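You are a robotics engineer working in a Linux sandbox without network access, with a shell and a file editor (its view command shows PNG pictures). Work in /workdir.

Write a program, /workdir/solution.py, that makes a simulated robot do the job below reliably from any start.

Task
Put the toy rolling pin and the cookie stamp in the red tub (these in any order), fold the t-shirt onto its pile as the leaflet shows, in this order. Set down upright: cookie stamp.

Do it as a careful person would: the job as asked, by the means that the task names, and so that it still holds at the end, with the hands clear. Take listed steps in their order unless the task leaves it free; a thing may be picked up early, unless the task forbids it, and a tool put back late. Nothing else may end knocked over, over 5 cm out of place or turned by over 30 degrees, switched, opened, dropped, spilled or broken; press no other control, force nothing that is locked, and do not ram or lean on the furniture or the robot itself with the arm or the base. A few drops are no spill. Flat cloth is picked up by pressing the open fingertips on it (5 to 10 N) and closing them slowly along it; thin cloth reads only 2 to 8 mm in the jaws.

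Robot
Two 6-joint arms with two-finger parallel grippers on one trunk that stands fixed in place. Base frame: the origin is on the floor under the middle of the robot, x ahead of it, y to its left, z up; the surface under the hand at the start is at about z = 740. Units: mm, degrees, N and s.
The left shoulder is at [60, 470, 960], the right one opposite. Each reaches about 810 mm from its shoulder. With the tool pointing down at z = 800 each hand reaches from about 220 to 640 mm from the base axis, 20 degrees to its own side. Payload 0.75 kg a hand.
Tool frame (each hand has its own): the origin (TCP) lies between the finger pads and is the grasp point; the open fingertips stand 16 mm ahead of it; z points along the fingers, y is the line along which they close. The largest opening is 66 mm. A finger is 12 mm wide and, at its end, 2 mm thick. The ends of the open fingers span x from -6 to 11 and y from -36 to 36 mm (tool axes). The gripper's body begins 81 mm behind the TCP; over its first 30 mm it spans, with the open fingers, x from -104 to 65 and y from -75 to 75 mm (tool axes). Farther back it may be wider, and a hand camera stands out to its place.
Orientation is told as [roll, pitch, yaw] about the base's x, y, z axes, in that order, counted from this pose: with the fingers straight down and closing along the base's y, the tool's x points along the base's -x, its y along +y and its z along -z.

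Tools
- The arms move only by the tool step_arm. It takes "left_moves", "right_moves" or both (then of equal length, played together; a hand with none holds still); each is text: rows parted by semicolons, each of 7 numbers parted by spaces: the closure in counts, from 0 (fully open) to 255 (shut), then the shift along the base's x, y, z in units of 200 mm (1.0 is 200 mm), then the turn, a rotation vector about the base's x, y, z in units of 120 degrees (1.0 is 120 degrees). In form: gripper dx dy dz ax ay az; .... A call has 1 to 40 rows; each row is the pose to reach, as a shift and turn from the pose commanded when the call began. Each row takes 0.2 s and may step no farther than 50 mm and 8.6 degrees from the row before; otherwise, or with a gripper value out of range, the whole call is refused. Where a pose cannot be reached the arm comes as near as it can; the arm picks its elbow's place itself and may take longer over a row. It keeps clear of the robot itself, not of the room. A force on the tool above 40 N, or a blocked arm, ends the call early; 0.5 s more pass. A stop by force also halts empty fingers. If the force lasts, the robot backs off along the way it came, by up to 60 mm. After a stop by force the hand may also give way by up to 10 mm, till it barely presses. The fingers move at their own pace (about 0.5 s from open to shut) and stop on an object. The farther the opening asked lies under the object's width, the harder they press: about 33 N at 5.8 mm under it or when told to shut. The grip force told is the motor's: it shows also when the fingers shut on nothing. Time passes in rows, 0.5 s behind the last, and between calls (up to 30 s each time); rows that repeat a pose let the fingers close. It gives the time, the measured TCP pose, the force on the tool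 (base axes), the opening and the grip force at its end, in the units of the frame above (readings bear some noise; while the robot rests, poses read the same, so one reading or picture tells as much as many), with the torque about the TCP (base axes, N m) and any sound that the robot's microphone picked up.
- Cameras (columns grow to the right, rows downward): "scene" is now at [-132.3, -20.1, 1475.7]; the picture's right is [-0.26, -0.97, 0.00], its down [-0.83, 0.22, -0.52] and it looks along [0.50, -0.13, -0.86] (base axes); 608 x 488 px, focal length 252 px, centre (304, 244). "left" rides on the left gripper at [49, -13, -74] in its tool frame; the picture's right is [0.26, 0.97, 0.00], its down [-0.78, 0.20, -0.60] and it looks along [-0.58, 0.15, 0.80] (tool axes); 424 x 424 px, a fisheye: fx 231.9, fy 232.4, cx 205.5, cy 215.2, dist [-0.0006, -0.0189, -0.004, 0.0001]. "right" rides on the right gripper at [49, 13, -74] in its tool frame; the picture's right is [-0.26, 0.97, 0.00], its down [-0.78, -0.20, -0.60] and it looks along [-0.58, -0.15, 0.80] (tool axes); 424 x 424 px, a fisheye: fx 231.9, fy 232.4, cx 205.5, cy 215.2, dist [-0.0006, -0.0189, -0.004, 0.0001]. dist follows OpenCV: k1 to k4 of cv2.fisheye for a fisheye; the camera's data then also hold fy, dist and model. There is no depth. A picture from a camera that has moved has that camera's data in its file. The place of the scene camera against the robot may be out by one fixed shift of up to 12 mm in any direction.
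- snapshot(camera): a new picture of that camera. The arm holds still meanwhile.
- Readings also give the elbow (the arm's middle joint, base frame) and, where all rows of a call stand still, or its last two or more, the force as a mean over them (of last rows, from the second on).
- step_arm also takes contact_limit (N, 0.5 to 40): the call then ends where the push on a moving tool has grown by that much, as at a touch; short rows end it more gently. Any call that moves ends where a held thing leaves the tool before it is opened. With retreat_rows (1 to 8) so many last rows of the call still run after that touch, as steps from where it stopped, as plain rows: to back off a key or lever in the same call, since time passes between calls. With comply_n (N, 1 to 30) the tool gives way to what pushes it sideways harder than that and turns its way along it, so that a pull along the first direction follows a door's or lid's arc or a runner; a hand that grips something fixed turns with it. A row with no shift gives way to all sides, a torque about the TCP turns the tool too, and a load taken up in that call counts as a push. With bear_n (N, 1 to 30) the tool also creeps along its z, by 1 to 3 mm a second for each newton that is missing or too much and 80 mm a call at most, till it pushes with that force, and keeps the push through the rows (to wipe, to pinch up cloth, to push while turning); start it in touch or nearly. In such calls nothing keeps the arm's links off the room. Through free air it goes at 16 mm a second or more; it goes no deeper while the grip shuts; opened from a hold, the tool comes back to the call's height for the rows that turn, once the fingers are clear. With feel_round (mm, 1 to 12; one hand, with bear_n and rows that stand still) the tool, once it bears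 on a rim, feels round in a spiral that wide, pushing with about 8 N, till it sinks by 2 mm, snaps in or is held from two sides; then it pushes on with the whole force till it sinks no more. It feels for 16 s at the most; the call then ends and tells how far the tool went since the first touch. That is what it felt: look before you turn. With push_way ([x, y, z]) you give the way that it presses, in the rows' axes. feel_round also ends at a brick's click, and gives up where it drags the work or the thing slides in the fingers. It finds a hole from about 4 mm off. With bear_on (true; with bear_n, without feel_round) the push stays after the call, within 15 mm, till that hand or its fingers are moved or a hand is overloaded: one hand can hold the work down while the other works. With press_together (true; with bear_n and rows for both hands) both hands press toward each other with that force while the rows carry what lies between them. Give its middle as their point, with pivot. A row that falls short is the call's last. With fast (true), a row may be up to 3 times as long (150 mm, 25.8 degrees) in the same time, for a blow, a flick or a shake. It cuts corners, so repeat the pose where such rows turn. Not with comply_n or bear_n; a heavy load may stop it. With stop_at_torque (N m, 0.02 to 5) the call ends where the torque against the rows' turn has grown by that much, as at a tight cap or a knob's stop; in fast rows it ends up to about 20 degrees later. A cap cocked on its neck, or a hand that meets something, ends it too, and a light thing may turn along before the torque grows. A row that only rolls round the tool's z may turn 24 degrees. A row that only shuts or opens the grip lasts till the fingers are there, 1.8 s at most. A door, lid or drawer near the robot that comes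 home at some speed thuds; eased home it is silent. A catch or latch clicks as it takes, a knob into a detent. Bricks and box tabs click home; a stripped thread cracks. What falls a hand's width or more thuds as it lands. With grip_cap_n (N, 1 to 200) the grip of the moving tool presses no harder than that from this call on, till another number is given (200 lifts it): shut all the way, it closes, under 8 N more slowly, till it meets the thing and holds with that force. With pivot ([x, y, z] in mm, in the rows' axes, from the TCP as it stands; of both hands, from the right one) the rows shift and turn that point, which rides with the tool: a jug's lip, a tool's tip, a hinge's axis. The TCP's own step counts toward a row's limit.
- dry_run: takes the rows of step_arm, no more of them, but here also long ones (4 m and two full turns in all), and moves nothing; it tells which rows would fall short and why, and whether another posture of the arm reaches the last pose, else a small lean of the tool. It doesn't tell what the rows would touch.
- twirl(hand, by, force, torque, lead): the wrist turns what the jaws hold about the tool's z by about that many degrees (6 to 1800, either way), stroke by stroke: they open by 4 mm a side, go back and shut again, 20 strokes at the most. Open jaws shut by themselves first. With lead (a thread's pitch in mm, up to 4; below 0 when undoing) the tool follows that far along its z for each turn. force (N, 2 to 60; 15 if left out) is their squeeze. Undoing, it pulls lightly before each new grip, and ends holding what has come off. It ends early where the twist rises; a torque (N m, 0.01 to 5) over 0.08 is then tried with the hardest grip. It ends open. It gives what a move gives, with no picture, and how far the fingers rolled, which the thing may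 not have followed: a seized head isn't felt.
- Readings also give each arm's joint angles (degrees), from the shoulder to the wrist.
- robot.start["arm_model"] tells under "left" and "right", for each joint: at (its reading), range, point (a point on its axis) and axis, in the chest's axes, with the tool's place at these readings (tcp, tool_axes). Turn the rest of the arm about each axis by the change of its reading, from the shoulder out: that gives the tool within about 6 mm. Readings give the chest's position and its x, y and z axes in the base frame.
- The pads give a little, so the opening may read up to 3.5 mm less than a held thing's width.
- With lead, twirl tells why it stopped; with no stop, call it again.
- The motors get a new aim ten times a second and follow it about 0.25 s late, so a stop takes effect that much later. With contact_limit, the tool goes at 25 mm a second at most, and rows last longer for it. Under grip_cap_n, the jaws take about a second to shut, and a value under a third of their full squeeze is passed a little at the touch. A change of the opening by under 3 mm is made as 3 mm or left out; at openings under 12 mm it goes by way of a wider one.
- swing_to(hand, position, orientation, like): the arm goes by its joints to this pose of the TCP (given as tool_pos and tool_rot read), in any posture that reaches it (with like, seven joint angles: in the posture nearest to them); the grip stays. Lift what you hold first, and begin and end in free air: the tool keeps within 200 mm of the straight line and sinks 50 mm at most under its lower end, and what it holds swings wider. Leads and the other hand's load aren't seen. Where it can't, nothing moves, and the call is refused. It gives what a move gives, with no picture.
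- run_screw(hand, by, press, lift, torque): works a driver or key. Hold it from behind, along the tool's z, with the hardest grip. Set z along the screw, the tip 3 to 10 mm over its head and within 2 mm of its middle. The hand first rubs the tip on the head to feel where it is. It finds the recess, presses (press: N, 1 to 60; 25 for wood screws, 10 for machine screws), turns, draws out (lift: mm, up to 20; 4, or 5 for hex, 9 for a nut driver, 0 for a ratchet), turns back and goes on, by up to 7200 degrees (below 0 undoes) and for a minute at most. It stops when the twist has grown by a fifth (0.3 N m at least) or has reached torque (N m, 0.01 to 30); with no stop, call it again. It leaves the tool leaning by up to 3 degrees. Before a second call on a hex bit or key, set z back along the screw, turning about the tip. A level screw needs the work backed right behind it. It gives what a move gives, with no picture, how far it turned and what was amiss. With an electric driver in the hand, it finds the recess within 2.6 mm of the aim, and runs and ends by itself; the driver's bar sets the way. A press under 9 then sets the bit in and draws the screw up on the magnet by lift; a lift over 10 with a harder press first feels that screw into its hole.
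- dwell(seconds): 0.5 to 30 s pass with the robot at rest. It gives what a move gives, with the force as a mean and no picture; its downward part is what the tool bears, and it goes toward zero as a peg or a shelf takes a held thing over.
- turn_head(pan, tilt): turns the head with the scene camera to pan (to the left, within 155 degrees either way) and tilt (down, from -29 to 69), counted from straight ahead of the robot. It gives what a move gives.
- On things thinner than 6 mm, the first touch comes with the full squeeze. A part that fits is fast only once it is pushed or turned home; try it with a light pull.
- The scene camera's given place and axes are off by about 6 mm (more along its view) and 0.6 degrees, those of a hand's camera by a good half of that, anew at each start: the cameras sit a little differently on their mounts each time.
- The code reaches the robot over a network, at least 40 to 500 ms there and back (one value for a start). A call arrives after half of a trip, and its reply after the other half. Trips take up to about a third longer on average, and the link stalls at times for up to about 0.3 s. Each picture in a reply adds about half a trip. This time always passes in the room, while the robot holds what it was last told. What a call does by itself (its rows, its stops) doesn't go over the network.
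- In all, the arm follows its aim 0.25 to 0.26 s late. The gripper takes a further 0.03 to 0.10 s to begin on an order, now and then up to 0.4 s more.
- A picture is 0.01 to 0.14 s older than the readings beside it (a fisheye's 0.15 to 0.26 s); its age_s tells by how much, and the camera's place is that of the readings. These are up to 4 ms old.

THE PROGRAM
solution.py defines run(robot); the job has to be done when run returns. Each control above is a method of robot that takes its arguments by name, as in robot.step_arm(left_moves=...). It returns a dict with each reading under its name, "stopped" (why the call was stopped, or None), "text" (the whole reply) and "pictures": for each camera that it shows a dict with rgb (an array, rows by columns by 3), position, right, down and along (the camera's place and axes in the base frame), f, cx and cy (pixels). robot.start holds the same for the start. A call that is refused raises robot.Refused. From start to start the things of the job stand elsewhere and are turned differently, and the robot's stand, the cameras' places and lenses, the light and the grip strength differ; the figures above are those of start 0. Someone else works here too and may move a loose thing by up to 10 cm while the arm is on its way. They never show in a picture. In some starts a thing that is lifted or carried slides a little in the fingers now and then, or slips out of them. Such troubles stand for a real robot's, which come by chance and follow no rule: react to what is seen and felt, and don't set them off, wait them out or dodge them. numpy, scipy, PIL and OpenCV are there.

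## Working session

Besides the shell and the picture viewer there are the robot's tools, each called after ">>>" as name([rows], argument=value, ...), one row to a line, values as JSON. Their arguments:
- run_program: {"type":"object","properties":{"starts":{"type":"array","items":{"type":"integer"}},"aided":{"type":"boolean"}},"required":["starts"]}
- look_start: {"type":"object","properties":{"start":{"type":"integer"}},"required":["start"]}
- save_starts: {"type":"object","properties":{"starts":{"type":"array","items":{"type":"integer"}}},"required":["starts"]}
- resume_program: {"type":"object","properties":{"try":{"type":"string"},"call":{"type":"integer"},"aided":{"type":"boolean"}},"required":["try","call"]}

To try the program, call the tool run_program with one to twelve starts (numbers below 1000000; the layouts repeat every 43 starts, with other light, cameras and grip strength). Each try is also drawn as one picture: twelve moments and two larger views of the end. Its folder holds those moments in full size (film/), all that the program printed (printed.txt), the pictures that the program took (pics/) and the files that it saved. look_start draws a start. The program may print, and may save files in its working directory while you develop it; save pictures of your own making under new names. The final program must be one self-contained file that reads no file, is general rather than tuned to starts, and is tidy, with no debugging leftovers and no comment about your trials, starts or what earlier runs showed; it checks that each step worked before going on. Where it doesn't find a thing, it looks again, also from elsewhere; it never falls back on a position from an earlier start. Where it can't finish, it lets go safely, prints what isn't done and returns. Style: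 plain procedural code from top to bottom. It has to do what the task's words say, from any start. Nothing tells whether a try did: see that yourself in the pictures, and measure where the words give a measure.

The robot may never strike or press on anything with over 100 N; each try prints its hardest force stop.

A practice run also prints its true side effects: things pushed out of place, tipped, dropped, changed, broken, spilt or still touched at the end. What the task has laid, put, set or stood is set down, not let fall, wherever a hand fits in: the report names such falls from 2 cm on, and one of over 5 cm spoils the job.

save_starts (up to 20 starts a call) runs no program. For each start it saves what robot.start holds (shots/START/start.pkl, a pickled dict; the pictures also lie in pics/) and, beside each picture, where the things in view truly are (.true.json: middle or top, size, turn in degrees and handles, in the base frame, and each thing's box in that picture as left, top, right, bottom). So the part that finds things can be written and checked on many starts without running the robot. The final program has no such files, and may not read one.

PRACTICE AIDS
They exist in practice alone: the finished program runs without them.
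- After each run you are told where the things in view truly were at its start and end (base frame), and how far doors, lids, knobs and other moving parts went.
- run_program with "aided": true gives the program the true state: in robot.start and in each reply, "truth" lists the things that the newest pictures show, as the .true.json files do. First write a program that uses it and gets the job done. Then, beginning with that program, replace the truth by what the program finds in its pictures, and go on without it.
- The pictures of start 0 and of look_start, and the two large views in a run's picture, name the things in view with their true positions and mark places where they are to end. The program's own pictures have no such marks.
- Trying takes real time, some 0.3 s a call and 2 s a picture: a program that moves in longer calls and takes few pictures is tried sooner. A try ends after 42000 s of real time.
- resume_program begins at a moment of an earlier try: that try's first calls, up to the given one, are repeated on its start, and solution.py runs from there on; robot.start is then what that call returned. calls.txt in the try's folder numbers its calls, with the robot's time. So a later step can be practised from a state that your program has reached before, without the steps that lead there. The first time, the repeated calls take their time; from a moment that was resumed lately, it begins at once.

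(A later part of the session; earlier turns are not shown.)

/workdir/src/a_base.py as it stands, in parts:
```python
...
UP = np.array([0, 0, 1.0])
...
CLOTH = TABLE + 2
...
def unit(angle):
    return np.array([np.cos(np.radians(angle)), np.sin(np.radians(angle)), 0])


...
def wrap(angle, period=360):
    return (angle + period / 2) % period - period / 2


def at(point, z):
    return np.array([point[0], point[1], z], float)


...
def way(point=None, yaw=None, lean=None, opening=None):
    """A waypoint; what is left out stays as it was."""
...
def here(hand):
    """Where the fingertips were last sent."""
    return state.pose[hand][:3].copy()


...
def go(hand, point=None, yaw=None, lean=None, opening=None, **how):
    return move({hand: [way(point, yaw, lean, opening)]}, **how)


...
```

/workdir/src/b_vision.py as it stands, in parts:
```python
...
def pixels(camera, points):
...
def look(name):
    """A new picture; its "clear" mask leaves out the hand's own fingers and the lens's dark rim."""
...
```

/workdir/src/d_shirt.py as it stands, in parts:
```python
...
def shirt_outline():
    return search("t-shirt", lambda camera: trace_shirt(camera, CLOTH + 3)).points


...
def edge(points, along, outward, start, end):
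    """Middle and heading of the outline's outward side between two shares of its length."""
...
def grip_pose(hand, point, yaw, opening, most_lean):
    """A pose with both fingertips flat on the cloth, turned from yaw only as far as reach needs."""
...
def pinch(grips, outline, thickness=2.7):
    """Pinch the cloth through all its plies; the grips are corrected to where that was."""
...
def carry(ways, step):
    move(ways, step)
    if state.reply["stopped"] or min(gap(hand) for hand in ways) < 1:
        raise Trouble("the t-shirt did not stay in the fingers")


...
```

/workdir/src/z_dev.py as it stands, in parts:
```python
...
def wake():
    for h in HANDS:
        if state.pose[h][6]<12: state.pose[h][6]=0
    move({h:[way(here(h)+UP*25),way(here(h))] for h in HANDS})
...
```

```bash
cd /workdir; cat src/d_shirt.py; cat src/e_run.py; cat src/z_dev.py
```

```text
# ---------------------------------------------------------------- cloth

P = dict(H=0, rev=215, sh=(355, 90), sy=22, w3=40, w4=56, in4=14, f=1, point=(0, -13), dy=0, ws=34, cs=32, wh=34, vh=11, uh=20, ch=25, lean=42, zend=14, hi=5,
         ui=14, ins=12, gap=50, hz=75, back=68)


def trace_shirt(camera, z):
    """The outline of the largest teal patch on the table."""
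    middle, half, grain = at((450, -200), z), 400, 1.5
    patch = (plan_view(camera, tealness(camera), middle, half, grain) > 0.5).astype(np.uint8)
    contours = cv2.findContours(patch, cv2.RETR_EXTERNAL, cv2.CHAIN_APPROX_NONE)[0]
    if not contours:
        return None
    contour = max(contours, key=cv2.contourArea)
    area = cv2.contourArea(contour) * grain**2
    points = middle + state.bias + grain * np.c_[contour[:, 0, ::-1] - half, np.zeros(len(contour))]
    return SimpleNamespace(points=points, area=area, fit=area / 25000)


def shirt_outline():
    return search("t-shirt", lambda camera: trace_shirt(camera, CLOTH + 3)).points


def farthest(points, direction):
    height = points @ direction / np.linalg.norm(direction)
    return points[height > height.max() - 1.5].mean(0)


def edge(points, along, outward, start, end):
    """Middle and heading of the outline's outward side between two shares of its length."""
    length, out = points @ along, points @ outward
    share = (length - length.min()) / np.ptp(length)
    stretch = (share > start) & (share < end)
    side = stretch & (out > (out[stretch].min() + out[stretch].max()) / 2)
    slope = np.polyfit(length[side], out[side], 1)[0]
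    return points[side].mean(0), heading(along + slope * outward)


def flat_shirt(camera, origin, guess, yaw, shift, twist, radius):
    """Where the spread shirt's point origin lies, and which way its collar points."""
    shape = [SHIRT[0] - at(origin, 0)]
    found = match(camera, tealness(camera), shape, at(guess - state.bias, CLOTH + 1), yaw, shift, twist, radius)
    found.place = at(found.place + state.bias, CLOTH)
    found.outline = [found.place + shape[0] @ turn(found.yaw * UP).T][0]
    found.point = lambda u, v: found.place + (u - origin[0]) * unit(found.yaw) + (v - origin[1]) * unit(found.yaw + 90)
    return found


def find_flat_shirt():
    return search("t-shirt", lambda camera: flat_shirt(camera, (200, 0), at((500, -150), 0), 0, 250, 45, 300))


def outward_side(hand, point, yaw):
    """Of the two level directions square to the jaws' travel, the one away from the shoulder."""
    outward = bearing(hand, point)
    return unit(outward + wrap(yaw - outward, 180))


def grip_pose(hand, point, yaw, opening, most_lean):
    """A pose with both fingertips flat on the cloth, turned from yaw only as far as reach needs."""
    to_outward = wrap(bearing(hand, point) - yaw, 180)
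    for share in np.linspace(0, 1, 21):
        angle = yaw + share * to_outward
        for lean in range(0, (most_lean if share < 1 else 44) + 1, 2):
            pose = way(at(point, TABLE - 10), angle, lean * outward_side(hand, point, angle), opening)
            if slack(hand, pose) >= 0:
                break
        if slack(hand, pose) >= 0:
            break
    pose[2] = point[2] + 8 * np.sin(np.radians(lean))
    return pose


def hover(grips, outline):
    """Bring the fingers just over their places and correct these by the cloth's outline seen from there."""
    move({hand: [pose + np.r_[height * UP, 0, 0, 0, 0] for height in (80, 28 + span(pose[4:6]))]
          for hand, pose in grips.items()}, step=45)
    shifts = []
    for hand, pose in grips.items():
        camera, point = look(hand), at(pose, CLOTH + 3)
        seen = match(camera, tealness(camera), [(outline - point) * (1, 1, 0)], point, 0, 30, 8, 95, blur=5)
        if seen.fit > GOOD_FIT:
            pose[:3] += seen.place - point
            shifts.append(seen.place - point)
    if shifts:
        state.bias += 0.6 * np.mean(shifts, 0)


def press(grips, force):
    """Lower the fingers onto the cloth; gives the points to aim at so that they press with that force."""
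    move({hand: [way(pose[:3] + 14 * UP), way(pose[:3] - 5 * UP)] for hand, pose in grips.items()}, step=10, touching=True)
    return {hand: here(hand) - UP * np.clip((force - state.reply[hand + "_wrist_force"][2]) / 0.7, -3, 12) for hand in grips}


def pinch(grips, outline, thickness=2.7):
    """Pinch the cloth through all its plies; the grips are corrected to where that was."""
    hover(grips, outline)
    open_grips = dict(grips)
    for attempt in range(3):
        low = press(open_grips, 8 + 3 * attempt)
        closing = ((0, 1), (1.2, 0.75), (0, 0.5), (1.2, 0.25), (0, 0), (-1.2, 0), (-2.4, 0), (-3.6, 0))
        if not move({hand: [way(low[hand] - deeper * UP, opening=share * pose[6]) for deeper, share in closing]
                     for hand, pose in open_grips.items()}, step=12, pressing=True):
            move({hand: [way(opening=0), way(), way()] for hand in open_grips}, pressing=True)
        open_grips = {hand: pose for hand, pose in open_grips.items() if gap(hand) < (thickness if attempt < 1 else 1.4)}
        if not open_grips:
            return
        move({hand: [way(opening=pose[6]), way(), way(pose[:3] + 20 * UP)] for hand, pose in open_grips.items()}, step=20)
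    raise Trouble("the t-shirt could not be pinched")


def carry(ways, step):
    move(ways, step)
    if state.reply["stopped"] or min(gap(hand) for hand in ways) < 1:
        raise Trouble("the t-shirt did not stay in the fingers")


def let_go(away, opening=26):
    """Open the jaws and draw the fingers out of the cloth, each hand toward its own side."""
    move({hand: [way(opening=opening), way(here(hand) + 0.5 * UP), way(here(hand) + 12 * side + 12 * UP),
                 way(here(hand) + 20 * side + 48 * UP), way(here(hand) + 20 * side - 40 * unit(bearing(hand, here(hand))) + 115 * UP)]
          for hand, side in away.items()}, step=25, touching=True)


def slide_within_reach(shirt):
    """Slide the spread shirt leftward under the fingertips if the left hand could not hold its hem well."""
    fold = shirt.point(22, 86)
    shift = np.array([-np.clip(fold[0] - 292, 0, 31), -62 - fold[1], 0])
    if shift[1] < 15:
        return shirt
    spot = shirt.point(36, 122)
    grips = {"left": grip_pose("left", spot, bearing("left", spot), 40, 42)}
    hover(grips, shirt.outline)
    low, pose = press(grips, 7)["left"], grips["left"]
    move({"left": [way(low), way(low - 4 * UP + 1.1 * shift, pose[3] - 0.12 * shift[1], 0.6 * at(pose[4:6], 0))]}, step=14, pressing=True)
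    return find_flat_shirt()


def turn_down_first_side(shirt, hem_y, front):
    """Lift the shirt by one fold line and lay it face down before the robot, that side falling in."""
    grips = {"left": grip_pose("left", shirt.point(20, 86), shirt.yaw, 40, 25)}
    pinch(grips, shirt.outline)
    hem, shoulder = at(grips["left"], CLOTH), shirt.point(*P["sh"])
    pull = np.clip(1.4 * (reach("right", shoulder) - 650), 0, max(hem[0] - 280, 0)) * unit(heading(hem - shoulder))
    clear = 25 * unit(bearing("left", hem + pull))
    carry({"left": [way(hem + pull + 14 * UP, lean=clear)]}, step=20)
    shirt = flat_shirt(look("scene"), (337, -60), shirt.point(337, -60) + pull, shirt.yaw, 50, 20, 200)
    grips["right"] = grip_pose("right", shirt.point(*P["sh"]), shirt.yaw + P["sy"], 40, 36)
    pinch({"right": grips["right"]}, shirt.outline)

    hem, shoulder = read_pose("left")[:3], grips["right"][:3]
    half, first_yaw = span(shoulder - hem) / 2 + 1, heading(shoulder - hem)
    end = at((max(front + 5, 320 - 0.1 * max(hem_y, 0)), hem_y - 22 - half), CLOTH)
    start, aside, ahead = (hem + shoulder) / 2, unit(first_yaw - 90), unit(0)

    def line(middle, yaw, height, left_lean=0, right_lean=0):
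        centre, turned = at(middle, CLOTH + height), yaw - first_yaw
        return (way(centre - half * unit(yaw), grips["left"][3] + turned, left_lean),
                way(centre + half * unit(yaw), grips["right"][3] + turned, right_lean))

    if P["H"]:
        end, left = at((max(front - 20, 290) + half, -40), CLOTH), unit(90)
        end[1] -= 0.6 * max(end[0] + half - 640, 0)
        lift = [line(start, first_yaw, 40, clear), line(start + 30 * aside, first_yaw, 160, clear), line(start + 40 * aside, first_yaw, 270, clear),
                line(end - 25 * left, 0, 335, clear)]
        lay = [line(end - out * left, 0, height, 25 * unit(-70)) for out, height in
               ((40, 300), (P["rev"], 140), (P["rev"] - 50, 115), (105, 75), (50, 40), (0, 18))]
        for lines in lift, lay:
            carry(dict(zip(HANDS, zip(*lines))), step=26)
        let_go({hand: left for hand in HANDS})
        return
    hung, far = start + 50 * aside, end + 330 * ahead
    lift = [line(start, first_yaw, 40, clear), line(start + 30 * aside, first_yaw, 160, clear), line(hung, first_yaw - 15, 270, clear),
            line(hung, first_yaw - 30, 340, clear), line((hung + far) / 2, first_yaw / 2 - 55, 345), line(far, -76, 330)]
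    lay = [line(end + out * ahead, yaw, height, lean * ahead, lean / 2 * ahead) for out, yaw, height, lean in
           ((315, -80, 302, 0), (250, -88, 225, 10), (160, -90, 165, 20), (72, -90, 98, 20), (20, -90, 48, 20), (0, -90, 16, 20))]
    for lines in lift, lay:
        carry(dict(zip(HANDS, zip(*lines))), step=30)
    let_go({hand: -ahead for hand in HANDS})


def fold_second_side():
    """Bring the far side and its sleeve over toward the robot."""
    outline = shirt_outline()
    near, yaw = edge(outline, unit(-90), unit(180), 0.15, 0.8)
    along, across = unit(yaw), unit(yaw + 90)
    length = (outline - farthest(outline, -along)) @ along
    corner = farthest(outline[length < 120], across - along)
    side = (edge(outline, along, across, 0.2, 0.45)[0] - near) @ across
    sleeve = outline[((outline - near) @ across > side + 22) & (length > 150)]
    if len(sleeve) < 20:
        raise Trouble("the second sleeve does not lie spread out")
    tip, under = farthest(sleeve, across + 0.4 * along), farthest(sleeve, 0.5 * across - along)
    cuff = under + P["f"] * (tip - under) + P["point"][0] * along + P["point"][1] * across
    points = {"left": corner + P["uh"] * along - P["vh"] * across, "right": cuff}
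    grips = {"left": grip_pose("left", at(points["left"], CLOTH), yaw, P["wh"], 25),
             "right": grip_pose("right", at(cuff, CLOTH), yaw + 180 + P["dy"], P["ws"], 25)}
    panel = {hand: (points[hand] - near) @ across - 175 for hand in HANDS}
    note("second", yaw, side, panel, tip - near, under - near, corner - near)
    pinch(grips, outline)
    ways = {}
    for hand, spare in ("left", P["ch"]), ("right", P["cs"]):
        pose, travel = grips[hand], 2 * panel[hand] - spare
        ways[hand] = [way(at(pose[:3] - share * travel * across, CLOTH + height * (travel / 2 + P["hi"] + 12) + P["zend"] * max(2 * share - 1, 0)),
                          None, max(share - 0.25, 0) / 0.75 * P["lean"] * across)
                      for share, height in ((0.05, 0.3), (0.25, 0.8), (0.5, 0.95), (0.75, 0.68), (1, 0))]
    carry(ways, step=20)
    let_go({hand: -across for hand in HANDS})


def fold_hem_up(tub):
    """Take the hem by its corners and lay it up to the collar."""
    outline = shirt_outline()
    (near, near_yaw), (far, far_yaw) = (edge(outline, unit(-90), unit(side), 0.1, 0.7) for side in (180, 0))
    yaw = (near_yaw + far_yaw) / 2
    along, across = unit(yaw), unit(yaw + 90)
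    points = {hand: at(farthest(outline, side * across - along) + P["ui"] * along - side * (P["ins"] - 2) * across, CLOTH)
              for hand, side in (("left", -1), ("right", 1))}
    note("hem", yaw, (far - near) @ across, np.ptp(outline @ along), points)
    grips = {"left": grip_pose("left", points["left"], yaw, P["w3"], 25), "right": grip_pose("right", points["right"], yaw + 180, P["w3"], 32)}
    pinch({"left": grips["left"]}, outline)
    clear = 25 * across
    carry({"left": [way(at(grips["left"], CLOTH + 6), lean=at(grips["left"][4:6], 0) + clear)]}, step=20)
    pinch({"right": grips["right"]}, outline)

    middle, collar = at((grips["left"] + grips["right"]) / 2, CLOTH), farthest(outline, along)
    drag = max(0, min(tub.place[1] + state.bias[1] - 125, 40) - 203 - collar[1])

    def both(forward, height, back_lean):
        return (way(at(grips["left"][:3] + forward * along, CLOTH + height), lean=clear * (1 if forward < 100 else 0.7)),
                way(at(grips["right"][:3] + forward * along, CLOTH + height), lean=-back_lean * along))

    rise = [both(2, 30, 15), both(15, 80, 0), both(50 - drag, 125, 0), both(150 - drag, 170, 0)]
    carry(dict(zip(HANDS, zip(*rise))), step=22)
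    end = (collar - middle) @ along - drag
    hanging = trace_shirt(look("scene"), CLOTH + 3)
    seen = np.max((hanging.points - middle) @ along) if hanging else np.inf
    note("apex", drag, end, seen)
    end = (seen if abs(seen - end) < 35 else end) - P["gap"]
    radius = (end + drag) / 2
    fall = [both(end - 0.5 * radius, 0.88 * radius, 20), both(end - 0.17 * radius, 0.3 * radius + 0.7 * P["hz"], 35), both(end, P["hz"], 40)]
    carry(dict(zip(HANDS, zip(*fall))), step=22)
    let_go({hand: along for hand in HANDS}, opening=30)


def fold_in_half(front):
    """Lift the strip by its middle and lay it down chest first, the hem on the collar."""
    outline = shirt_outline()
    (left, left_yaw), (right, right_yaw) = (edge(outline, unit(0), unit(side), 0.1, 0.8) for side in (90, -90))
    yaw = (left_yaw + right_yaw) / 2
    along, across = unit(yaw), unit(yaw + 90)
    level = (outline @ along).min() + np.ptp(outline @ along) / 2 - 8
    note("half", yaw, (left - right) @ across, np.ptp(outline @ along), left, right)
    grips = {}
    for hand, side, sign in ("left", left, 1), ("right", right, -1):
        point = at(side + (level - side @ along) * along - 22 * sign * across, CLOTH + 2)
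        grips[hand] = grip_pose(hand, point, yaw - 90 * sign, 44, 38)
        if span(grips[hand][4:6]) < 28:
            grips[hand][4:6], grips[hand][2] = 28 * unit(grips[hand][3])[:2], CLOTH + 6
    pinch(grips, outline)
    middle = at((grips["left"] + grips["right"]) / 2, CLOTH)
    end = at((max(front + 175, 470), -95), CLOTH)

    def both(centre, height):
        return [way(grips[hand][:3] + at(centre - middle, height)) for hand in HANDS]

    for lines in ([both(middle, 40), both(middle + 20 * along, 140), both(middle, 205), both(end - 190 * along, 205)],
                  [both(end - out * along, height) for out, height in ((180, 180), (110, 125), (45, 65), (0, 16))]):
        carry(dict(zip(HANDS, zip(*lines))), step=22)
    let_go({hand: along for hand in HANDS}, opening=30)


def pat(pile, z):
    ways = []
    for x, y, yaw in (-78, 50, 0), (-78, -50, 0), (-35, -45, 0), (-35, 45, 0), (10, 45, 0), (10, -45, 0), (55, -45, 0), (55, 45, 0):
        point = pile.place + x * unit(pile.yaw) + y * unit(pile.yaw + 90)
        ways += [way(at(point, PILE_TOP + 70), pile.yaw + yaw, 0, 44), way(at(point, PILE_TOP + z)), way(), way(at(point, PILE_TOP + 70))]
    move({"right": ways}, step=25, touching=True)


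def room_for_hem(tub, pile):
    """The y of the hem at which the shirt lies clear of both the tub and the pile."""
    return np.clip(pile.place[1] + 535, tub.place[1] + state.bias[1] - 135, tub.place[1] + state.bias[1] - 112)


def find_pile():
    pile = search("pile", lambda camera: match(camera, yellowness(camera), PILE, at((420, -520), PILE_TOP - 13), 0, 260, 45, 150))
    pile.place = pile.place + state.bias
    return pile


def turn_over_onto_pile():
    """Lift the packet by its fold and lay it on the pile, collar first, the other side up."""
    pile, outline = find_pile(), shirt_outline()
    fold, fold_yaw = edge(outline, unit(0), unit(90), 0.15, 0.85) if not P["H"] else edge(outline, unit(-90), unit(0), 0.15, 0.85)
    along, across = unit(fold_yaw - 90), unit(fold_yaw)
    body = outline[(outline - fold) @ along < 100]
    point = fold + P["in4"] * along + ((body @ across).min() + np.ptp(body @ across) / 2 - fold @ across) * across
    length = np.max((outline - fold) @ along)
    note("packet", fold_yaw, np.ptp(body @ across), length)
    grip = grip_pose("right", at(point, CLOTH + 4), fold_yaw + 180 * P["H"], P["w4"], 36)
    turned = wrap(pile.yaw - fold_yaw - 90)
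    if P["H"]:
        grip[3] = 90 + wrap(grip[3] - 90, 180)

    near_edge = pile.place - 80 * unit(pile.yaw)
    move({"right": [way(at(near_edge, PILE_TOP + 100), grip[3] + turned, 0, OPEN), way(at(near_edge, PILE_TOP + 45))]})
    camera = look("right")
    seen = match(camera, yellowness(camera), [PILE[0] + (80, 0, 0)], near_edge, pile.yaw, 35, 0, 130)
    if seen.fit > GOOD_FIT:
        pile.place = pile.place + seen.place - near_edge
    go("right", at(near_edge, PILE_TOP + 100))

    pinch({"right": grip}, outline, thickness=4.5)
    forward, hang = unit(pile.yaw), length - 14
    carry({"right": [way(at(grip[:3] + out * along, CLOTH + height), lean=0 if out > 150 else None)
                     for out, height in ((5, 48), (50, 138), (120, 218), (160, 248))]}, step=25)
    end = at(pile.place - P["back"] * forward, PILE_TOP)
    carry({"right": [way(end + (hang + 5) * forward + (hang + 40) * UP, grip[3] + turned, 0)]}, step=30)
    side_view("hang")
    carry({"right": [way(end + (hang - 5) * forward + hang * UP), way(end + 0.6 * hang * forward + 0.72 * hang * UP),
                     way(end + 0.25 * hang * forward + 0.4 * hang * UP), way(end + 14 * UP)]}, step=20)
    let_go({"right": -0.6 * forward}, opening=30)
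    return pile


# ---------------------------------------------------------------- the job

def begin(robot):
    state.robot, state.reply, state.bias = robot, robot.start, np.zeros(3)
    state.pose = {hand: read_pose(hand) for hand in HANDS}
    state.drag = {hand: np.zeros(3) for hand in HANDS}
    state.sent = {hand: aim(hand, state.pose[hand], 0) for hand in HANDS}


def run(robot):
    begin(robot)


# ================================================================ development harness
import os, time, traceback
def L(*a):
    with open('log.txt','a') as f: print(*a,file=f)
def I(x):
    if isinstance(x,dict): return {k[0]:I(v) for k,v in x.items()}
    if isinstance(x,str): return x
    return np.round(np.asarray(x,float)).astype(int).tolist()
def J(*a): return ' '.join(str(I(x)) for x in a).replace(', ',',').replace("'",'')
def note(*a): L('  N',J(*a))
D=SimpleNamespace(n=0,T={},t0=time.time(),m=0,ims=[])
def caller():
    return '<'.join([f.name for f in traceback.extract_stack()[::-1] if f.name not in ('caller','step_arm','play','move','go','<module>','run','<lambda>','match','snapshot','look','wrapper') and 'solution' in f.filename or f.filename=='<string>' and f.name!='<module>'][:2])
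class Logged:
    def __init__(s,r): s.r=r; s.start=r.start; s.Refused=r.Refused
    def keep(s,r):
        D.n+=1
        for t in r.get('truth',[]): D.T[t['name']]=t
        return r
    def snapshot(s,**k): return s.keep(s.r.snapshot(**k))
    def turn_head(s,**k): L('head',k); return s.keep(s.r.turn_head(**k))
    def step_arm(s,**k):
        r=s.keep(s.r.step_arm(**k)); old=state.reply; state.reply=r
        for h in HANDS:
            if h+'_moves' in k: L(f"#{D.n} {r['time_s']:.0f} [{time.time()-D.t0:.0f}] {caller()} {h[0]}",J(state.pose[h][:6],'e',read_pose(h)[:3]-here(h),'F',r[h+'_wrist_force']),'w',gap(h),J('q',r[h+'_joint angles']),'!! '+r['stopped'] if r['stopped'] else '')
        for l in r['text'].split('\n'):
            if l and not any(l.startswith(k) for k in ('time_s','left_','right_','chest','head','right joints','left joints','stopped','stops so')): L('  !>',l)
        return r
_match=match
def match(camera,image,shape,place,yaw,shift,twist,radius,blur=4):
    m=_match(camera,image,shape,place,yaw,shift,twist,radius,blur); D.m+=1
    L(f'  M{D.m} #{D.n}',caller(),J(m.place,m.yaw,'d',(m.place-place)[:2]),'fit %.2f'%m.fit)
    g=radius*1.15/100; im=np.stack([plan_view(camera,np.ascontiguousarray(camera['rgb'][...,c]),m.place,100,g) for c in(2,1,0)],-1)
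    k=silhouette(camera,shape,m.place,m.yaw,100,g); im[plan_view(camera,camera['clear'],m.place,100,g)<.5]//=2; im[cv2.dilate(k,np.ones((3,3)))>k]=(255,0,255); im[98:103,100]=im[100,98:103]=255; im=im[::-1,::-1].copy()
    cv2.putText(im,f'M{D.m} {m.fit:.2f}',(2,12),0,.45,(0,255,255),1); D.ims.append(im)
    ims=D.ims+[im*0]*(-len(D.ims)%9); cv2.imwrite('matches.png',np.vstack([np.hstack(ims[i:i+9]) for i in range(0,len(ims),9)]))
    return m
def joints(h,s):
    p,R=tool_frame(s); w=p-200*R[:,2]-SHOULDER[h]; az=heading(w); (_,e1,_),r=arm_angles(h,s); e1=np.radians(e1)
    f=w-306*(np.cos(e1)*unit(az)+np.sin(e1)*UP); f/=np.linalg.norm(f)
    n=unit(az+90); m=np.cross(f,R[:,2]); q6=np.degrees(np.arctan2(np.linalg.norm(m),f@R[:,2])); m/=np.linalg.norm(m)
    q5=np.degrees(np.arctan2(np.cross(n,m)@f,n@m)); q7=np.degrees(np.arctan2(np.cross(m,R[:,1])@R[:,2],m@R[:,1]))
    return az,78.8-np.degrees(e1),q5,q6,q7,r
_play=play
def play(poses,*a):
    for h,ps in poses.items():
        q=np.array([joints(h,s) for s in ps]); bad=(np.abs(q[:,4])>168)|(q[:,3]<10)|(q[:,3]>122)|(q[:,5]<130)|(np.abs(q[:,2])>100)
        if bad.any(): L('  ! wrist',caller(),h,J(q[bad.argmax()],ps[bad.argmax()]))
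        sl=[slack(h,s) for s in ps]
        if min(sl)<-4: L('  ! short',caller(),h,J(min(sl),ps[np.argmin(sl)]))
    n=len(ps); ds=[apart(*[poses[h][i] if h in poses else state.pose[h] for h in HANDS]) for i in range(n)]; i=np.argmin([d.min() for d in ds])
    if ds[i].min()<160: L('  ! near',caller(),i,n,J(ds[i].min(),np.unravel_index(ds[i].argmin(),(3,3))))
    return _play(poses,*a)
def shirt_truth(tag):
    t=D.T.get('teal t-shirt',{}); L('  T',tag,D.n,J(*[x for k in('top_z','corners','own_corners','neck') if k in t for x in(k[:3],t[k])]))
def view(tag,z=742,yaw=15):
    park('left','right'); o=trace_shirt(look('scene'),z+3).points; p=at((o.min(0)+o.max(0))/2,z)
    go('right',at(p+(25,0,0),z+270),yaw,(-6,0,0),66,step=48); c=look('right'); shirt_truth(tag)
    im=np.stack([plan_view(c,np.ascontiguousarray(c['rgb'][...,k]),p+6*UP,240,1.) for k in(2,1,0)],-1)[::-1,::-1][70:411].copy()
    im[20::50,::5]=255; im[::5,40::50]=255; cv2.imwrite(f'view_{tag}.png',im); park('right')
def side_view(tag):
    c=look('scene'); u,v=[int(x) for x in pixels(c,here('right')-90*UP)]; im=np.pad(c['rgb'][...,::-1],((60,60),(60,60),(0,0)))[v:v+120,u:u+120]
    cv2.imwrite(f'view_{tag}.png',cv2.resize(im,None,fx=2.5,fy=2.5,interpolation=cv2.INTER_CUBIC))
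def upto(n):
    put_toys_in_tub(); tub=find_tub(); s=find_flat_shirt(); front=s.point(0,0)[0]; y=room_for_hem(tub,find_pile()); s=slide_within_reach(s); turn_down_first_side(s,y,front); view('1',yaw=(15,0)[P['H']])
    if P['H']: fold_in_half(front); view('3')
    else:
        if n>1: fold_second_side(); view('2')
        if n>2: fold_hem_up(tub); view('3')
    if n>3: pile=turn_over_onto_pile(); view('4',780); pat(pile,P.get('pz',4)); view('5',780)
def wake():
    for h in HANDS:
        if state.pose[h][6]<12: state.pose[h][6]=0
    move({h:[way(here(h)+UP*25),way(here(h))] for h in HANDS})
def run(robot):
    begin(Logged(robot)); L(os.getcwd())
    for f in sorted(os.listdir('/workdir/q')):
        try: os.rename('/workdir/q/'+f,'/workdir/q_'+f); code=open('/workdir/q_'+f).read(); os.remove('/workdir/q_'+f); break
        except OSError: pass
    else: code=open('/workdir/default_job.txt').read()
    L('JOB',code)
    try: exec(code,globals())
    except Trouble as e: L('TROUBLE',e); print('TROUBLE',e)
    except Exception: L('TROUBLE',traceback.format_exc()); print(traceback.format_exc()[-400:])
def links(h,s):
    p,R=tool_frame(s); (az,e1,_),r=arm_angles(h,s); e1=np.radians(e1)
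    return [SHOULDER[h],SHOULDER[h]+306*(np.cos(e1)*unit(az)+np.sin(e1)*UP),p-200*R[:,2],p-90*R[:,2]]
def apart(l,r):
    t=np.linspace(0,1,16)[:,None]; A,B=links('left',l),links('right',r)
    return np.array([[np.linalg.norm((A[i]+t*(A[i+1]-A[i]))[:,None]-(B[j]+t*(B[j+1]-B[j])),axis=2).min() for j in range(3)] for i in range(3)])
```

```bash
cd /workdir; ls runs | tail -15; cat views.py; python3 views.py 6 '025_start10/view_[1-5].png' '025_start10/view_hang.png' '025_start16/view_[1-5].png' '025_start16/view_hang.png' '025_start21/view_[1-5].png' '025_start21/view_hang.png' '025_start3/view_[1-5].png' '025_start3/view_hang.png'
```

```text
024_start26
024_start3
024_start9
025_start0
025_start1
025_start10
025_start11
025_start13
025_start15
025_start16
025_start19
025_start21
025_start26
025_start3
025_start9
"python3 views.py cols glob... (S=scale)"
import sys,os
from dev import *
fs=[f for g in sys.argv[2:] for f in sorted(glob.glob('runs/'+g))]; ims=[]; S=float(os.environ.get('S',1))
for f in fs:
    im=cv2.imread(f)
    if '/pics/' in f and 'scene' not in f: im=im[::-1,::-1].copy()
    if os.environ.get('C'): c=int(os.environ['C']); im=im[:,c:-c].copy()
    if S!=1: im=cv2.resize(im,None,fx=S,fy=S,interpolation=cv2.INTER_AREA)
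    cv2.putText(im,f[5:].replace('start','').replace('view_','').replace('.png','').replace('pics/',''),(2,14),0,.5,(0,255,255),1); ims.append(im)
cv2.imwrite('v/a.png',grid(ims,int(sys.argv[1])))
```

View /workdir/v/a.png

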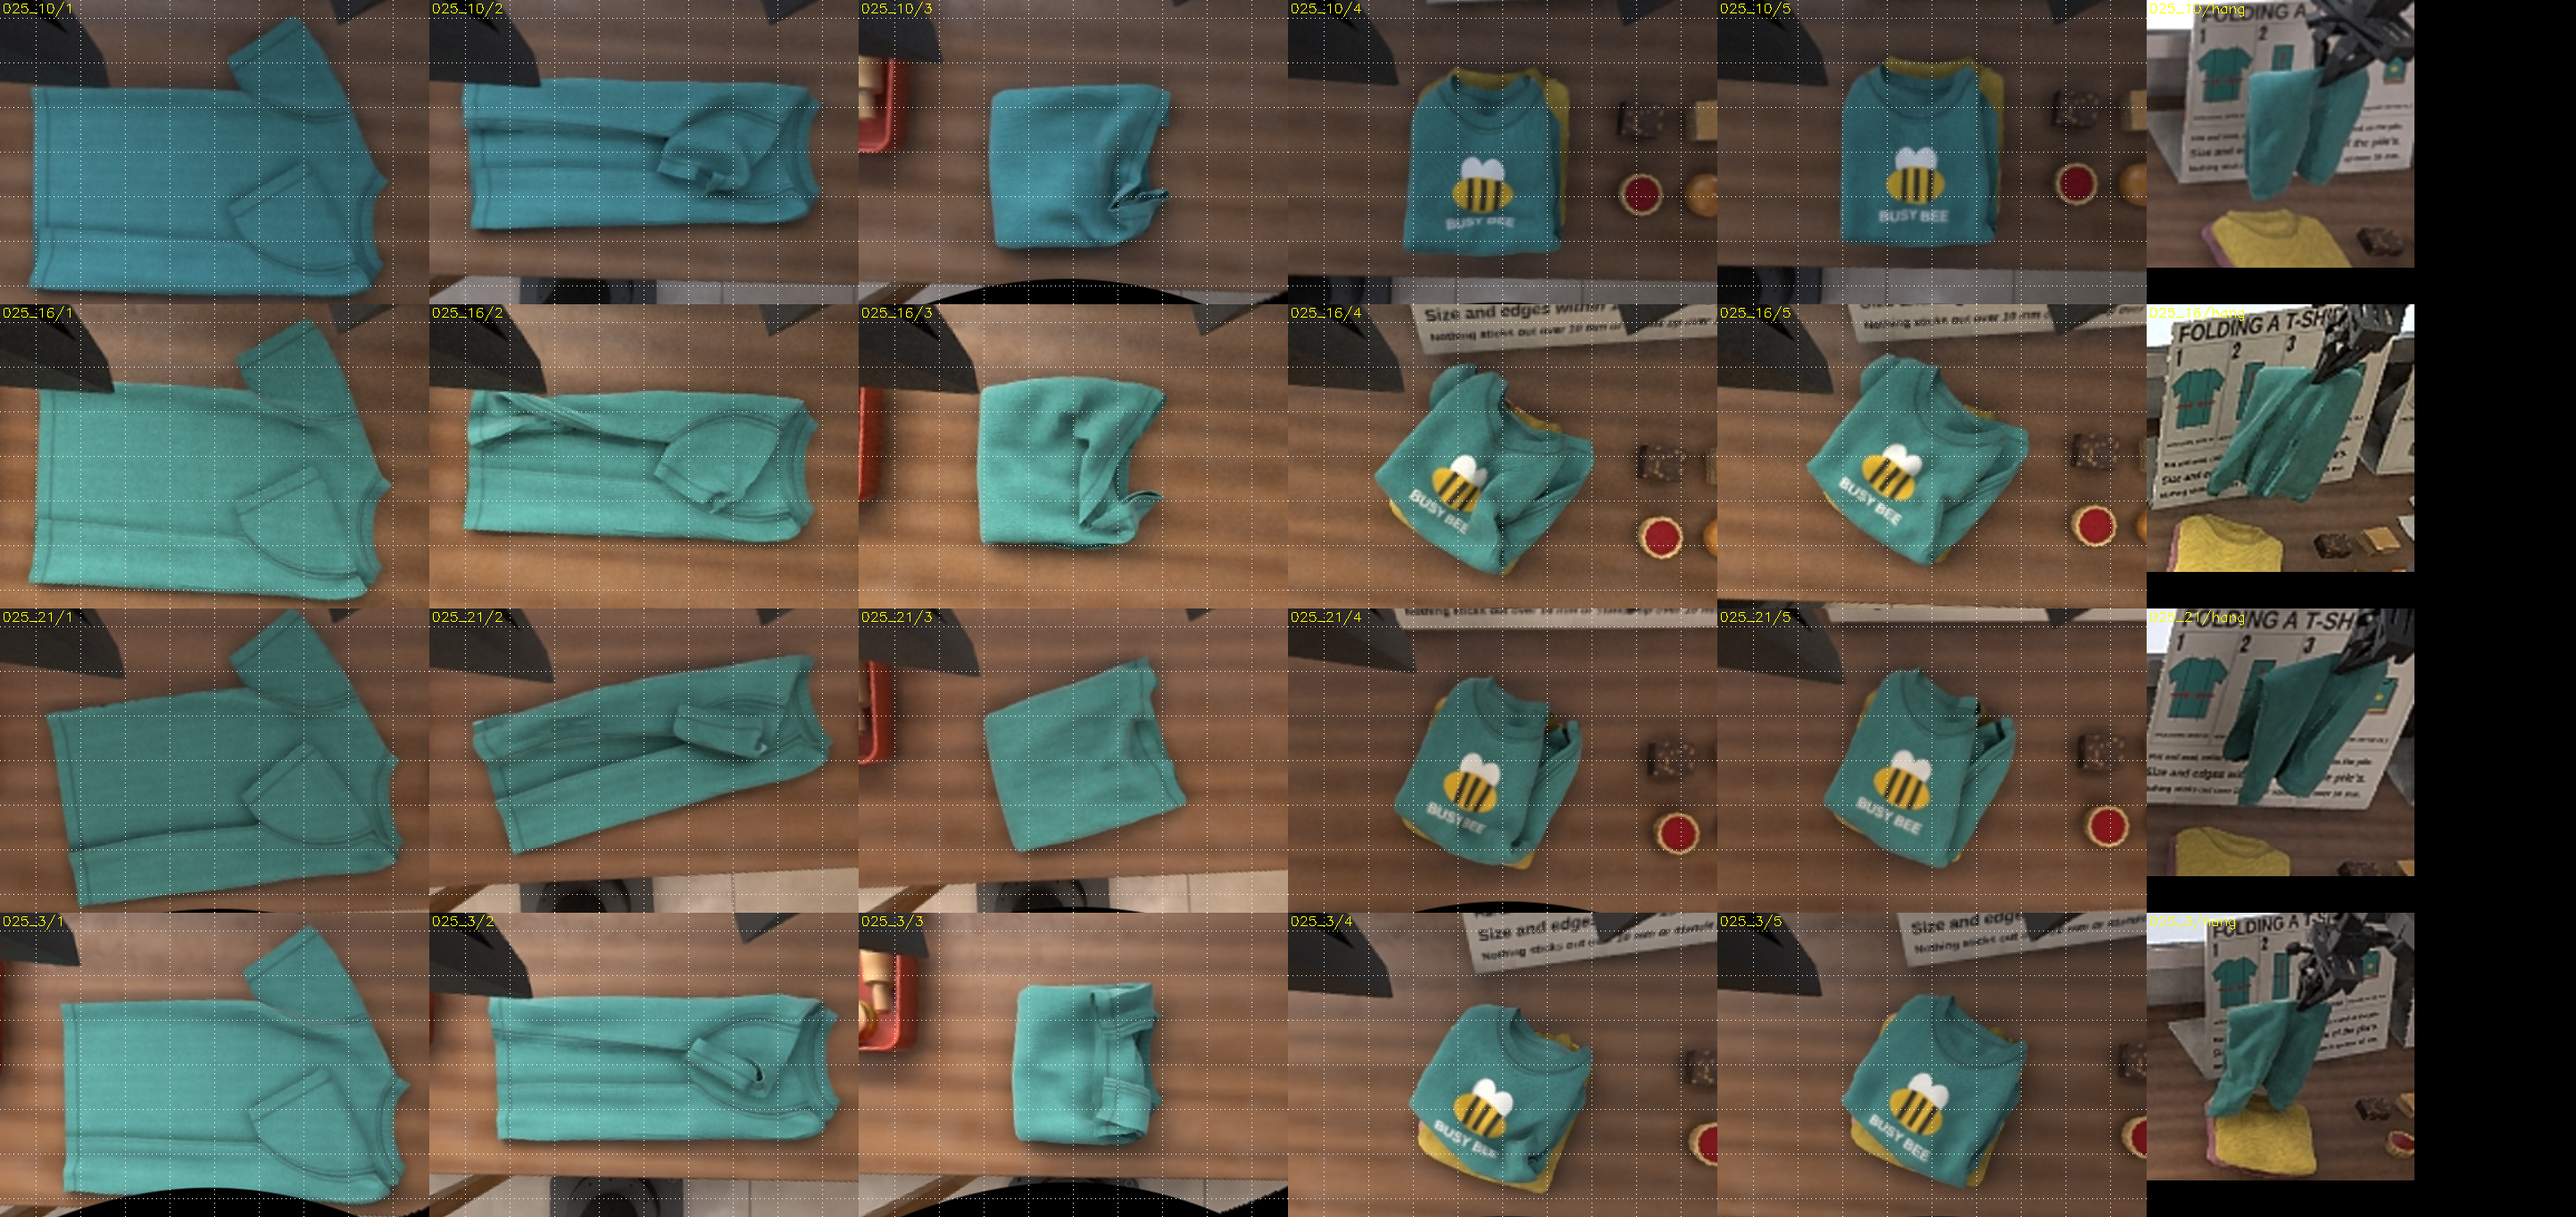

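```bash
cd /workdir; for s in 21 10 11 19; do echo == $s; grep -E "^  T|JOB|N packet" runs/025_start$s/log.txt; done; grep -A32 "T 3" runs/025_start21/log.txt | cut -c1-190; cat mk.sh; cat dev.py | head -30; ls q
```

```text
== 21
JOB P.update(hz=75,gap=30,zend=40,cs=45,ch=35); upto(4)
  T 1 57 top 764 cor [[329,-71,751],[385,-442,743],[658,-330,742],[552,-44,742]] own [[393,-64,758],[552,-44,742],[650,-339,741],[498,-346,749]] nec [436,-429,742]
  T 2 76 top 779 cor [[342,-78,749],[451,-447,744],[547,-431,744],[495,-39,742]] own [[404,-64,758],[447,-58,758],[466,-360,770],[533,-337,759]] nec [500,-426,742]
  T 3 95 top 778 cor [[346,-86,756],[388,-273,750],[555,-239,755],[497,-55,753]] own [[426,-266,742],[534,-247,742],[418,-162,754],[490,-136,755]] nec [453,-225,742]
  N packet -1 198 211
  T 4 114 top 828 cor [[401,-620,811],[548,-694,796],[607,-581,784],[462,-488,797]] own [[578,-599,782],[540,-695,790],[502,-576,799],[491,-627,798]] nec [575,-640,790]
  T 5 122 top 813 cor [[386,-617,797],[529,-700,793],[605,-570,782],[459,-486,794]] own [[578,-600,782],[537,-697,788],[505,-576,793],[487,-629,796]] nec [574,-637,785]
== 10
JOB P.update(hz=100,gap=65,w4=66,in4=24); upto(4)
  T 1 55 top 763 cor [[305,15,746],[317,-361,747],[601,-280,741],[523,19,742]] own [[370,5,753],[523,19,742],[601,-280,741],[438,-290,746]] nec [384,-362,742]
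  T 2 71 top 769 cor [[311,8,752],[337,-357,752],[474,-357,745],[474,20,742]] own [[377,6,754],[429,20,755],[375,-261,769],[462,-287,746]] nec [411,-361,742]
  T 3 90 top 794 cor [[304,0,749],[322,-158,749],[475,-179,754],[462,12,750]] own [[369,-180,755],[451,-181,742],[359,-56,765],[448,-86,745]] nec [398,-161,742]
  N packet 2 189 195
  T 4 109 top 826 cor [[311,-498,803],[312,-662,803],[476,-637,810],[468,-515,794]] own [[463,-552,785],[466,-638,783],[354,-541,788],[407,-632,807]] nec [478,-592,786]
  T 5 117 top 816 cor [[301,-498,793],[306,-662,794],[492,-630,789],[475,-509,786]] own [[470,-546,784],[464,-641,782],[353,-544,788],[406,-631,805]] nec [479,-584,782]
== 11
JOB P.update(H=1); upto(4)
  T 1 55 top 763 cor [[319,-38,751],[318,-210,742],[707,-175,745],[680,-33,745]] own [[317,-88,746],[314,-153,742],[602,-55,741],[627,-166,751]] nec [692,-128,742]
  T 3 69 top 781 cor [[361,-192,752],[542,-177,758],[534,-20,756],[362,-2,748]] own [[369,-35,742],[362,-164,741],[418,-87,762],[380,-81,749]] nec [392,-130,745]
  N packet -86 193 215
  T 4 88 top 844 cor [[333,-667,803],[504,-677,795],[518,-514,793],[364,-510,797]] own [[519,-536,791],[496,-655,794],[455,-590,794],[490,-594,786]] nec [510,-608,805]
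  T 5 96 top 817 cor [[328,-670,777],[500,-692,792],[517,-511,793],[359,-509,786]] own [[521,-533,789],[494,-661,793],[455,-594,789],[491,-594,786]] nec [508,-622,792]
== 19
JOB P.update(H=1,rev=195,w4=66,in4=24); upto(4)
  T 1 55 top 764 cor [[281,-17,745],[276,-189,748],[665,-168,746],[641,-32,743]] own [[279,-61,742],[272,-134,742],[544,-79,741],[578,-155,746]] nec [652,-124,742]
  T 3 69 top 783 cor [[297,-212,751],[482,-172,762],[482,-18,757],[318,13,742]] own [[310,-18,742],[304,-203,748],[340,-91,748],[352,-109,745]] nec [377,-115,741]
  N packet -97 205 195
  T 4 88 top 845 cor [[277,-500,795],[359,-660,791],[466,-621,773],[380,-444,787]] own [[380,-444,787],[459,-621,764],[407,-532,784],[422,-544,804]] nec [445,-543,811]
  T 5 96 top 834 cor [[266,-506,793],[348,-663,789],[464,-623,770],[373,-437,764]] own [[373,-437,764],[458,-624,760],[408,-531,783],[423,-545,791]] nec [447,-547,788]
  T 3 95 top 778 cor [[346,-86,756],[388,-273,750],[555,-239,755],[497,-55,753]] own [[426,-266,742],[534,-247,742],[418,-162,754],[490,-136,755]] nec [453,-225,742]
#96 190 [2347] park<view r [300,-620,980,0,0,0] e [0,2,0] F [0,1,3] w 65.9 q [-31,-13,0,117,0,76,-31] 
  M29 #97 search<find_pile [506,-608,768] -19 d [86,-88] fit 0.89
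  N packet -1 198 211
#99 194 [2353] turn_over_onto_pile<upto r [411,-571,826,-109,0,0] e [0,0,2] F [1,-1,3] w 65.9 q [-16,15,0,114,0,51,93] 
  M30 #100 turn_over_onto_pile<upto [417,-563,768] -19 d [5,8] fit 0.86
#101 196 [2356] turn_over_onto_pile<upto r [411,-571,881,-109,0,0] e [3,0,-1] F [-1,0,-4] w 65.9 q [-16,10,0,110,0,60,93] 
#102 200 [2359] hover<pinch r [446,-77,774,-1,0,0] e [-3,-3,0] F [2,1,3] w 56.9 q [46,51,0,61,0,69,47] 
  M31 #103 hover<pinch [453,-85,745] 5 d [8,-9] fit 0.94
#104 202 [2411] press<pinch r [453,-85,741,-1,0,0] e [0,1,7] F [-7,-6,13] w 57.3 q [44,54,0,60,0,67,45] 
#105 204 [2536] pinch<turn_over_onto_pile r [453,-85,748,-1,0,0] e [3,2,1] F [-4,-4,7] w 7.8 q [44,55,0,59,0,67,45] 
#106 208 [2699] carry<turn_over_onto_pile r [450,-245,990,-1,0,0] e [2,4,-1] F [9,6,1] w 7.6 q [30,19,0,75,0,86,32] 
#107 212 [2854] carry<turn_over_onto_pile r [618,-634,1018,-109,14,-4] e [-1,0,7] F [-7,2,-5] w 7.1 q [-16,40,0,35,0,91,92] 
#109 217 [3134] carry<turn_over_onto_pile r [428,-567,795,-109,14,-4] e [4,-2,-2] F [4,-2,7] w 7.6 q [-15,16,0,125,0,24,94] 
#110 219 [3211] let_go<turn_over_onto_pile r [378,-553,910,-109,14,-4] e [-3,0,-3] F [7,-2,0] w 30.4 q [-15,-10,0,130,0,45,94] 
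#111 223 [3214] park<view r [300,-620,980,0,0,0] e [-2,-1,-2] F [0,1,-4] w 30.4 q [-32,-13,0,117,0,76,-32] 
#113 226 [3217] view<upto r [534,-616,1050,15,-3,-1] e [-3,1,-1] F [-12,4,-7] w 65.9 q [-16,34,0,39,-2,110,-32] 
  T 4 114 top 828 cor [[401,-620,811],[548,-694,796],[607,-581,784],[462,-488,797]] own [[578,-599,782],[540,-695,790],[502,-576,799],[491,-627,798]] nec [575,-640,790]
#115 228 [3221] park<view r [300,-620,980,0,0,0] e [2,1,0] F [6,-3,2] w 65.9 q [-31,-12,0,116,-1,77,-31] 
#116 237 [3390] pat<upto r [559,-565,851,-19,0,0] e [-84,28,-1] F [-8,1,0] w 43.0 q [-9,21,0,100,0,59,10] 
#117 246 [3582] pat<upto r [559,-565,851,-19,0,0] e [1,-3,0] F [-10,3,-1] w 43.0 q [-11,37,0,72,0,71,8] 
#118 248 [3615] pat<upto r [559,-565,851,-19,0,0] e [1,0,-1] F [-1,0,-4] w 43.0 q [-11,36,0,73,0,71,9] 
#119 250 [3617] park<view r [300,-620,980,0,0,0] e [3,-1,1] F [6,-4,0] w 43.0 q [-32,-13,0,116,0,76,-31] 
#121 252 [3620] view<upto r [525,-614,1050,15,-6,0] e [-2,-1,-1] F [-12,3,-6] w 65.9 q [-16,35,0,37,-2,114,-32] 
  T 5 122 top 813 cor [[386,-617,797],[529,-700,793],[605,-570,782],[459,-486,794]] own [[578,-600,782],[537,-697,788],[505,-576,793],[487,-629,796]] nec [574,-637,785]
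#123 255 [3622] park<view r [300,-620,980,0,0,0] e [2,1,1] F [5,-3,2] w 65.9 q [-31,-12,0,116,0,77,-31] 
#!/bin/bash
cd /workdir
cat src/[a-e]_*.py > solution.py
[ "$1" = final ] || cat src/z_dev.py >> solution.py
python3 -m py_compile solution.py
import json,pickle,glob,os,numpy as np,cv2
def load(path):
    c=json.load(open(path.replace('.png','.json')))
    for k in ('position','right','down','along'): c[k]=np.array(c[k],float)
    c['rgb']=cv2.imread(path)[:,:,::-1].copy()
    return c
def project(c,P):
    d=np.asarray(P,float)-c['position']
    x,y,z=d@c['right'],d@c['down'],d@c['along']
    if c.get('model')=='fisheye':
        r=np.hypot(x,y)+1e-9; t=np.arctan2(r,z); k=c['dist']
        td=t*(1+k[0]*t**2+k[1]*t**4+k[2]*t**6+k[3]*t**8)
        td=np.where(t>1.4,9,td)
        return np.stack([c['cx']+c['f']*td*x/r,c['cy']+c['fy']*td*y/r],-1)
    z=np.maximum(z,1)
    return np.stack([c['cx']+c['f']*x/z,c['cy']+c['f']*y/z],-1)
def top(c,z=742,x0=150,x1=850,y0=-800,y1=400,s=1.0,grid=True):
    X,Y=np.meshgrid(np.arange(x1,x0,-s),np.arange(y1,y0,-s),indexing='ij')
    uv=project(c,np.stack([X,Y,np.full_like(X,z)],-1)).astype(np.float32)
    im=cv2.remap(c['rgb'],uv[...,0],uv[...,1],cv2.INTER_CUBIC)[:,:,::-1].copy()
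    if grid:
        o=im.copy()
        for x in range(int(np.ceil(x0/100))*100,int(x1),100):
            r=int((x1-x)/s); cv2.line(o,(0,r),(im.shape[1],r),(255,255,255),1); cv2.putText(im,str(x),(0,r-2),0,.4,(0,255,255),1)
        for y in range(int(np.ceil(y0/100))*100,int(y1),100):
            r=int((y1-y)/s); cv2.line(o,(r,0),(r,im.shape[0]),(255,255,255),1); cv2.putText(im,str(y),(r+2,12),0,.4,(0,255,255),1)
        im=cv2.addWeighted(im,.8,o,.2,0)
    return im
def grid(ims,n):
    h=max(i.shape[0] for i in ims); w=max(i.shape[1] for i in ims)
```

```bash
cd /workdir; grep -n -E "^(9[5-9]|10[0-3])\b" runs/025_start21/calls.txt | cut -c1-120; cat >> src/z_dev.py <<'EOF'
def cams(tag,names=('right','left','scene')):
    ims=[]
    for n in names:
        c=look(n); im=c['rgb'][...,::-1]
        if n=='scene':
            u,v=[int(x) for x in pixels(c,here('right')-90*UP)]; im=cv2.resize(np.pad(im,((70,70),(70,70),(0,0)))[v:v+140,u:u+140],(300,300),interpolation=cv2.INTER_CUBIC)
        else: im=cv2.resize(im[::-1,::-1],(300,300),interpolation=cv2.INTER_AREA)
        ims.append(im)
    cv2.imwrite(f'cam_{tag}.png',np.vstack(ims))
def packet_grip(w,inset,H=0):
    outline = shirt_outline()
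    fold, fold_yaw = edge(outline, unit(0), unit(90), 0.15, 0.85) if not H else edge(outline, unit(-90), unit(0), 0.15, 0.85)
    along, across = unit(fold_yaw - 90), unit(fold_yaw)
    body = outline[(outline - fold) @ along < 100]
    point = fold + inset * along + ((body @ across).min() + np.ptp(body @ across) / 2 - fold @ across) * across
    grip = grip_pose("right", at(point, CLOTH + 4), fold_yaw + 180 * H, w, 36)
    if H: grip[3] = 90 + wrap(grip[3] - 90, 180)
    pinch({"right": grip}, outline, thickness=4.5)
    return grip,along,np.max((outline - fold) @ along)
EOF
./mk.sh; cat > q/a <<'EOF'
wake(); grip,along,length=packet_grip(56,14)
go('left',(400,90,900),-80,40*unit(-80)); cams('a')
def to(out,h,lean=None): carry({'right':[way(at(grip[:3]+out*along,CLOTH+h),lean=lean)]},step=25)
to(5,48); to(25,100); cams('b'); to(120,218); cams('c'); to(160,248); cams('d')
to(160,260,-40*along); cams('e'); to(160,260,0); cams('f'); to(160,260,40*along); cams('g'); to(160,260,0); cams('h')
EOF
```

```text
95:95 185.8 s snapshot
96:96 189.5 s step_arm
97:97 189.7 s snapshot
98:98 190.3 s snapshot
99:99 194.4 s step_arm
100:100 194.7 s snapshot
101:101 196.0 s step_arm
102:102 200.0 s step_arm
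103:103 200.2 s snapshot
```

>>> resume_program(try="025_start21", call=96)

```text
start 21: the program ran to its end; ended at 226 s after 40 calls; force stops 0; side effects: kid tee is still touched; picture: runs/026_start21/film.png
truly, at the start (base frame, mm): toy rolling pin middle [382.0, 135.0, 756.0], turned -76.0 degrees; kid tub top [555.0, 110.0, 744.0], turned -90.0 degrees; cookie stamp middle [438.0, 4.0, 771.0], turned -82.0 degrees; teal t-shirt middle [555.0, -239.0, 742.0], its own corners (two of the hem, then the upper outer ends) [[337.0, -107.0, 742.0], [364.0, -407.0, 743.0], [676.0, -460.0, 743.0], [636.0, -1.0, 743.0]], the middle of its top edge [734.0, -224.0, 742.0], 100% lying open; red tub middle [555.0, 110.0, 762.0], turned -90.0 degrees
truly, at the end (base frame, mm): toy rolling pin middle [566.0, 96.0, 760.0], turned 5.0 degrees; kid tub top [556.0, 110.0, 744.0], turned -90.0 degrees; cookie stamp middle [495.0, 135.0, 775.0], turned -69.0 degrees; teal t-shirt middle [436.0, -249.0, 942.0], its own corners (two of the hem, then the upper outer ends) [[396.0, -292.0, 808.0], [506.0, -274.0, 848.0], [424.0, -252.0, 931.0], [479.0, -252.0, 944.0]], the middle of its top edge [469.0, -217.0, 850.0], 12% lying open; red tub middle [556.0, 110.0, 762.0], turned -90.0 degrees; folded yellow t-shirt middle [495.0, -591.0, 770.0], turned -112.0 degrees; folded pink t-shirt middle [498.0, -588.0, 750.0], turned -115.0 degrees; hexagon cake middle [395.0, 510.0, 758.0], turned -90.0 degrees
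```

```bash
cd /workdir; python3 views.py 8 '026_start21/cam_*.png'; tail -5 runs/026_start21/log.txt | cut -c1-150
```

```text
#21 213 [1937] carry<to r [446,-247,990,-2,0,0] e [0,-1,-1] F [8,5,1] w 9.9 q [29,18,0,77,1,86,31] 
#25 216 [2015] carry<to r [446,-247,1002,-2,1,40] e [-1,-3,-1] F [8,1,0] w 9.2 q [12,9,0,97,41,70,0] 
#29 219 [2090] carry<to r [446,-247,1002,-2,0,0] e [0,4,1] F [-8,-4,-4] w 9.0 q [30,18,0,74,1,88,31] 
#33 222 [2230] carry<to r [446,-247,1002,-2,-1,-40] e [0,0,-1] F [-10,-9,-4] w 8.8 q [42,38,0,50,-30,118,36] 
#37 225 [2453] carry<to r [446,-247,1002,-2,0,0] e [-1,-3,2] F [8,5,1] w 8.4 q [30,18,0,74,0,90,31] 
```

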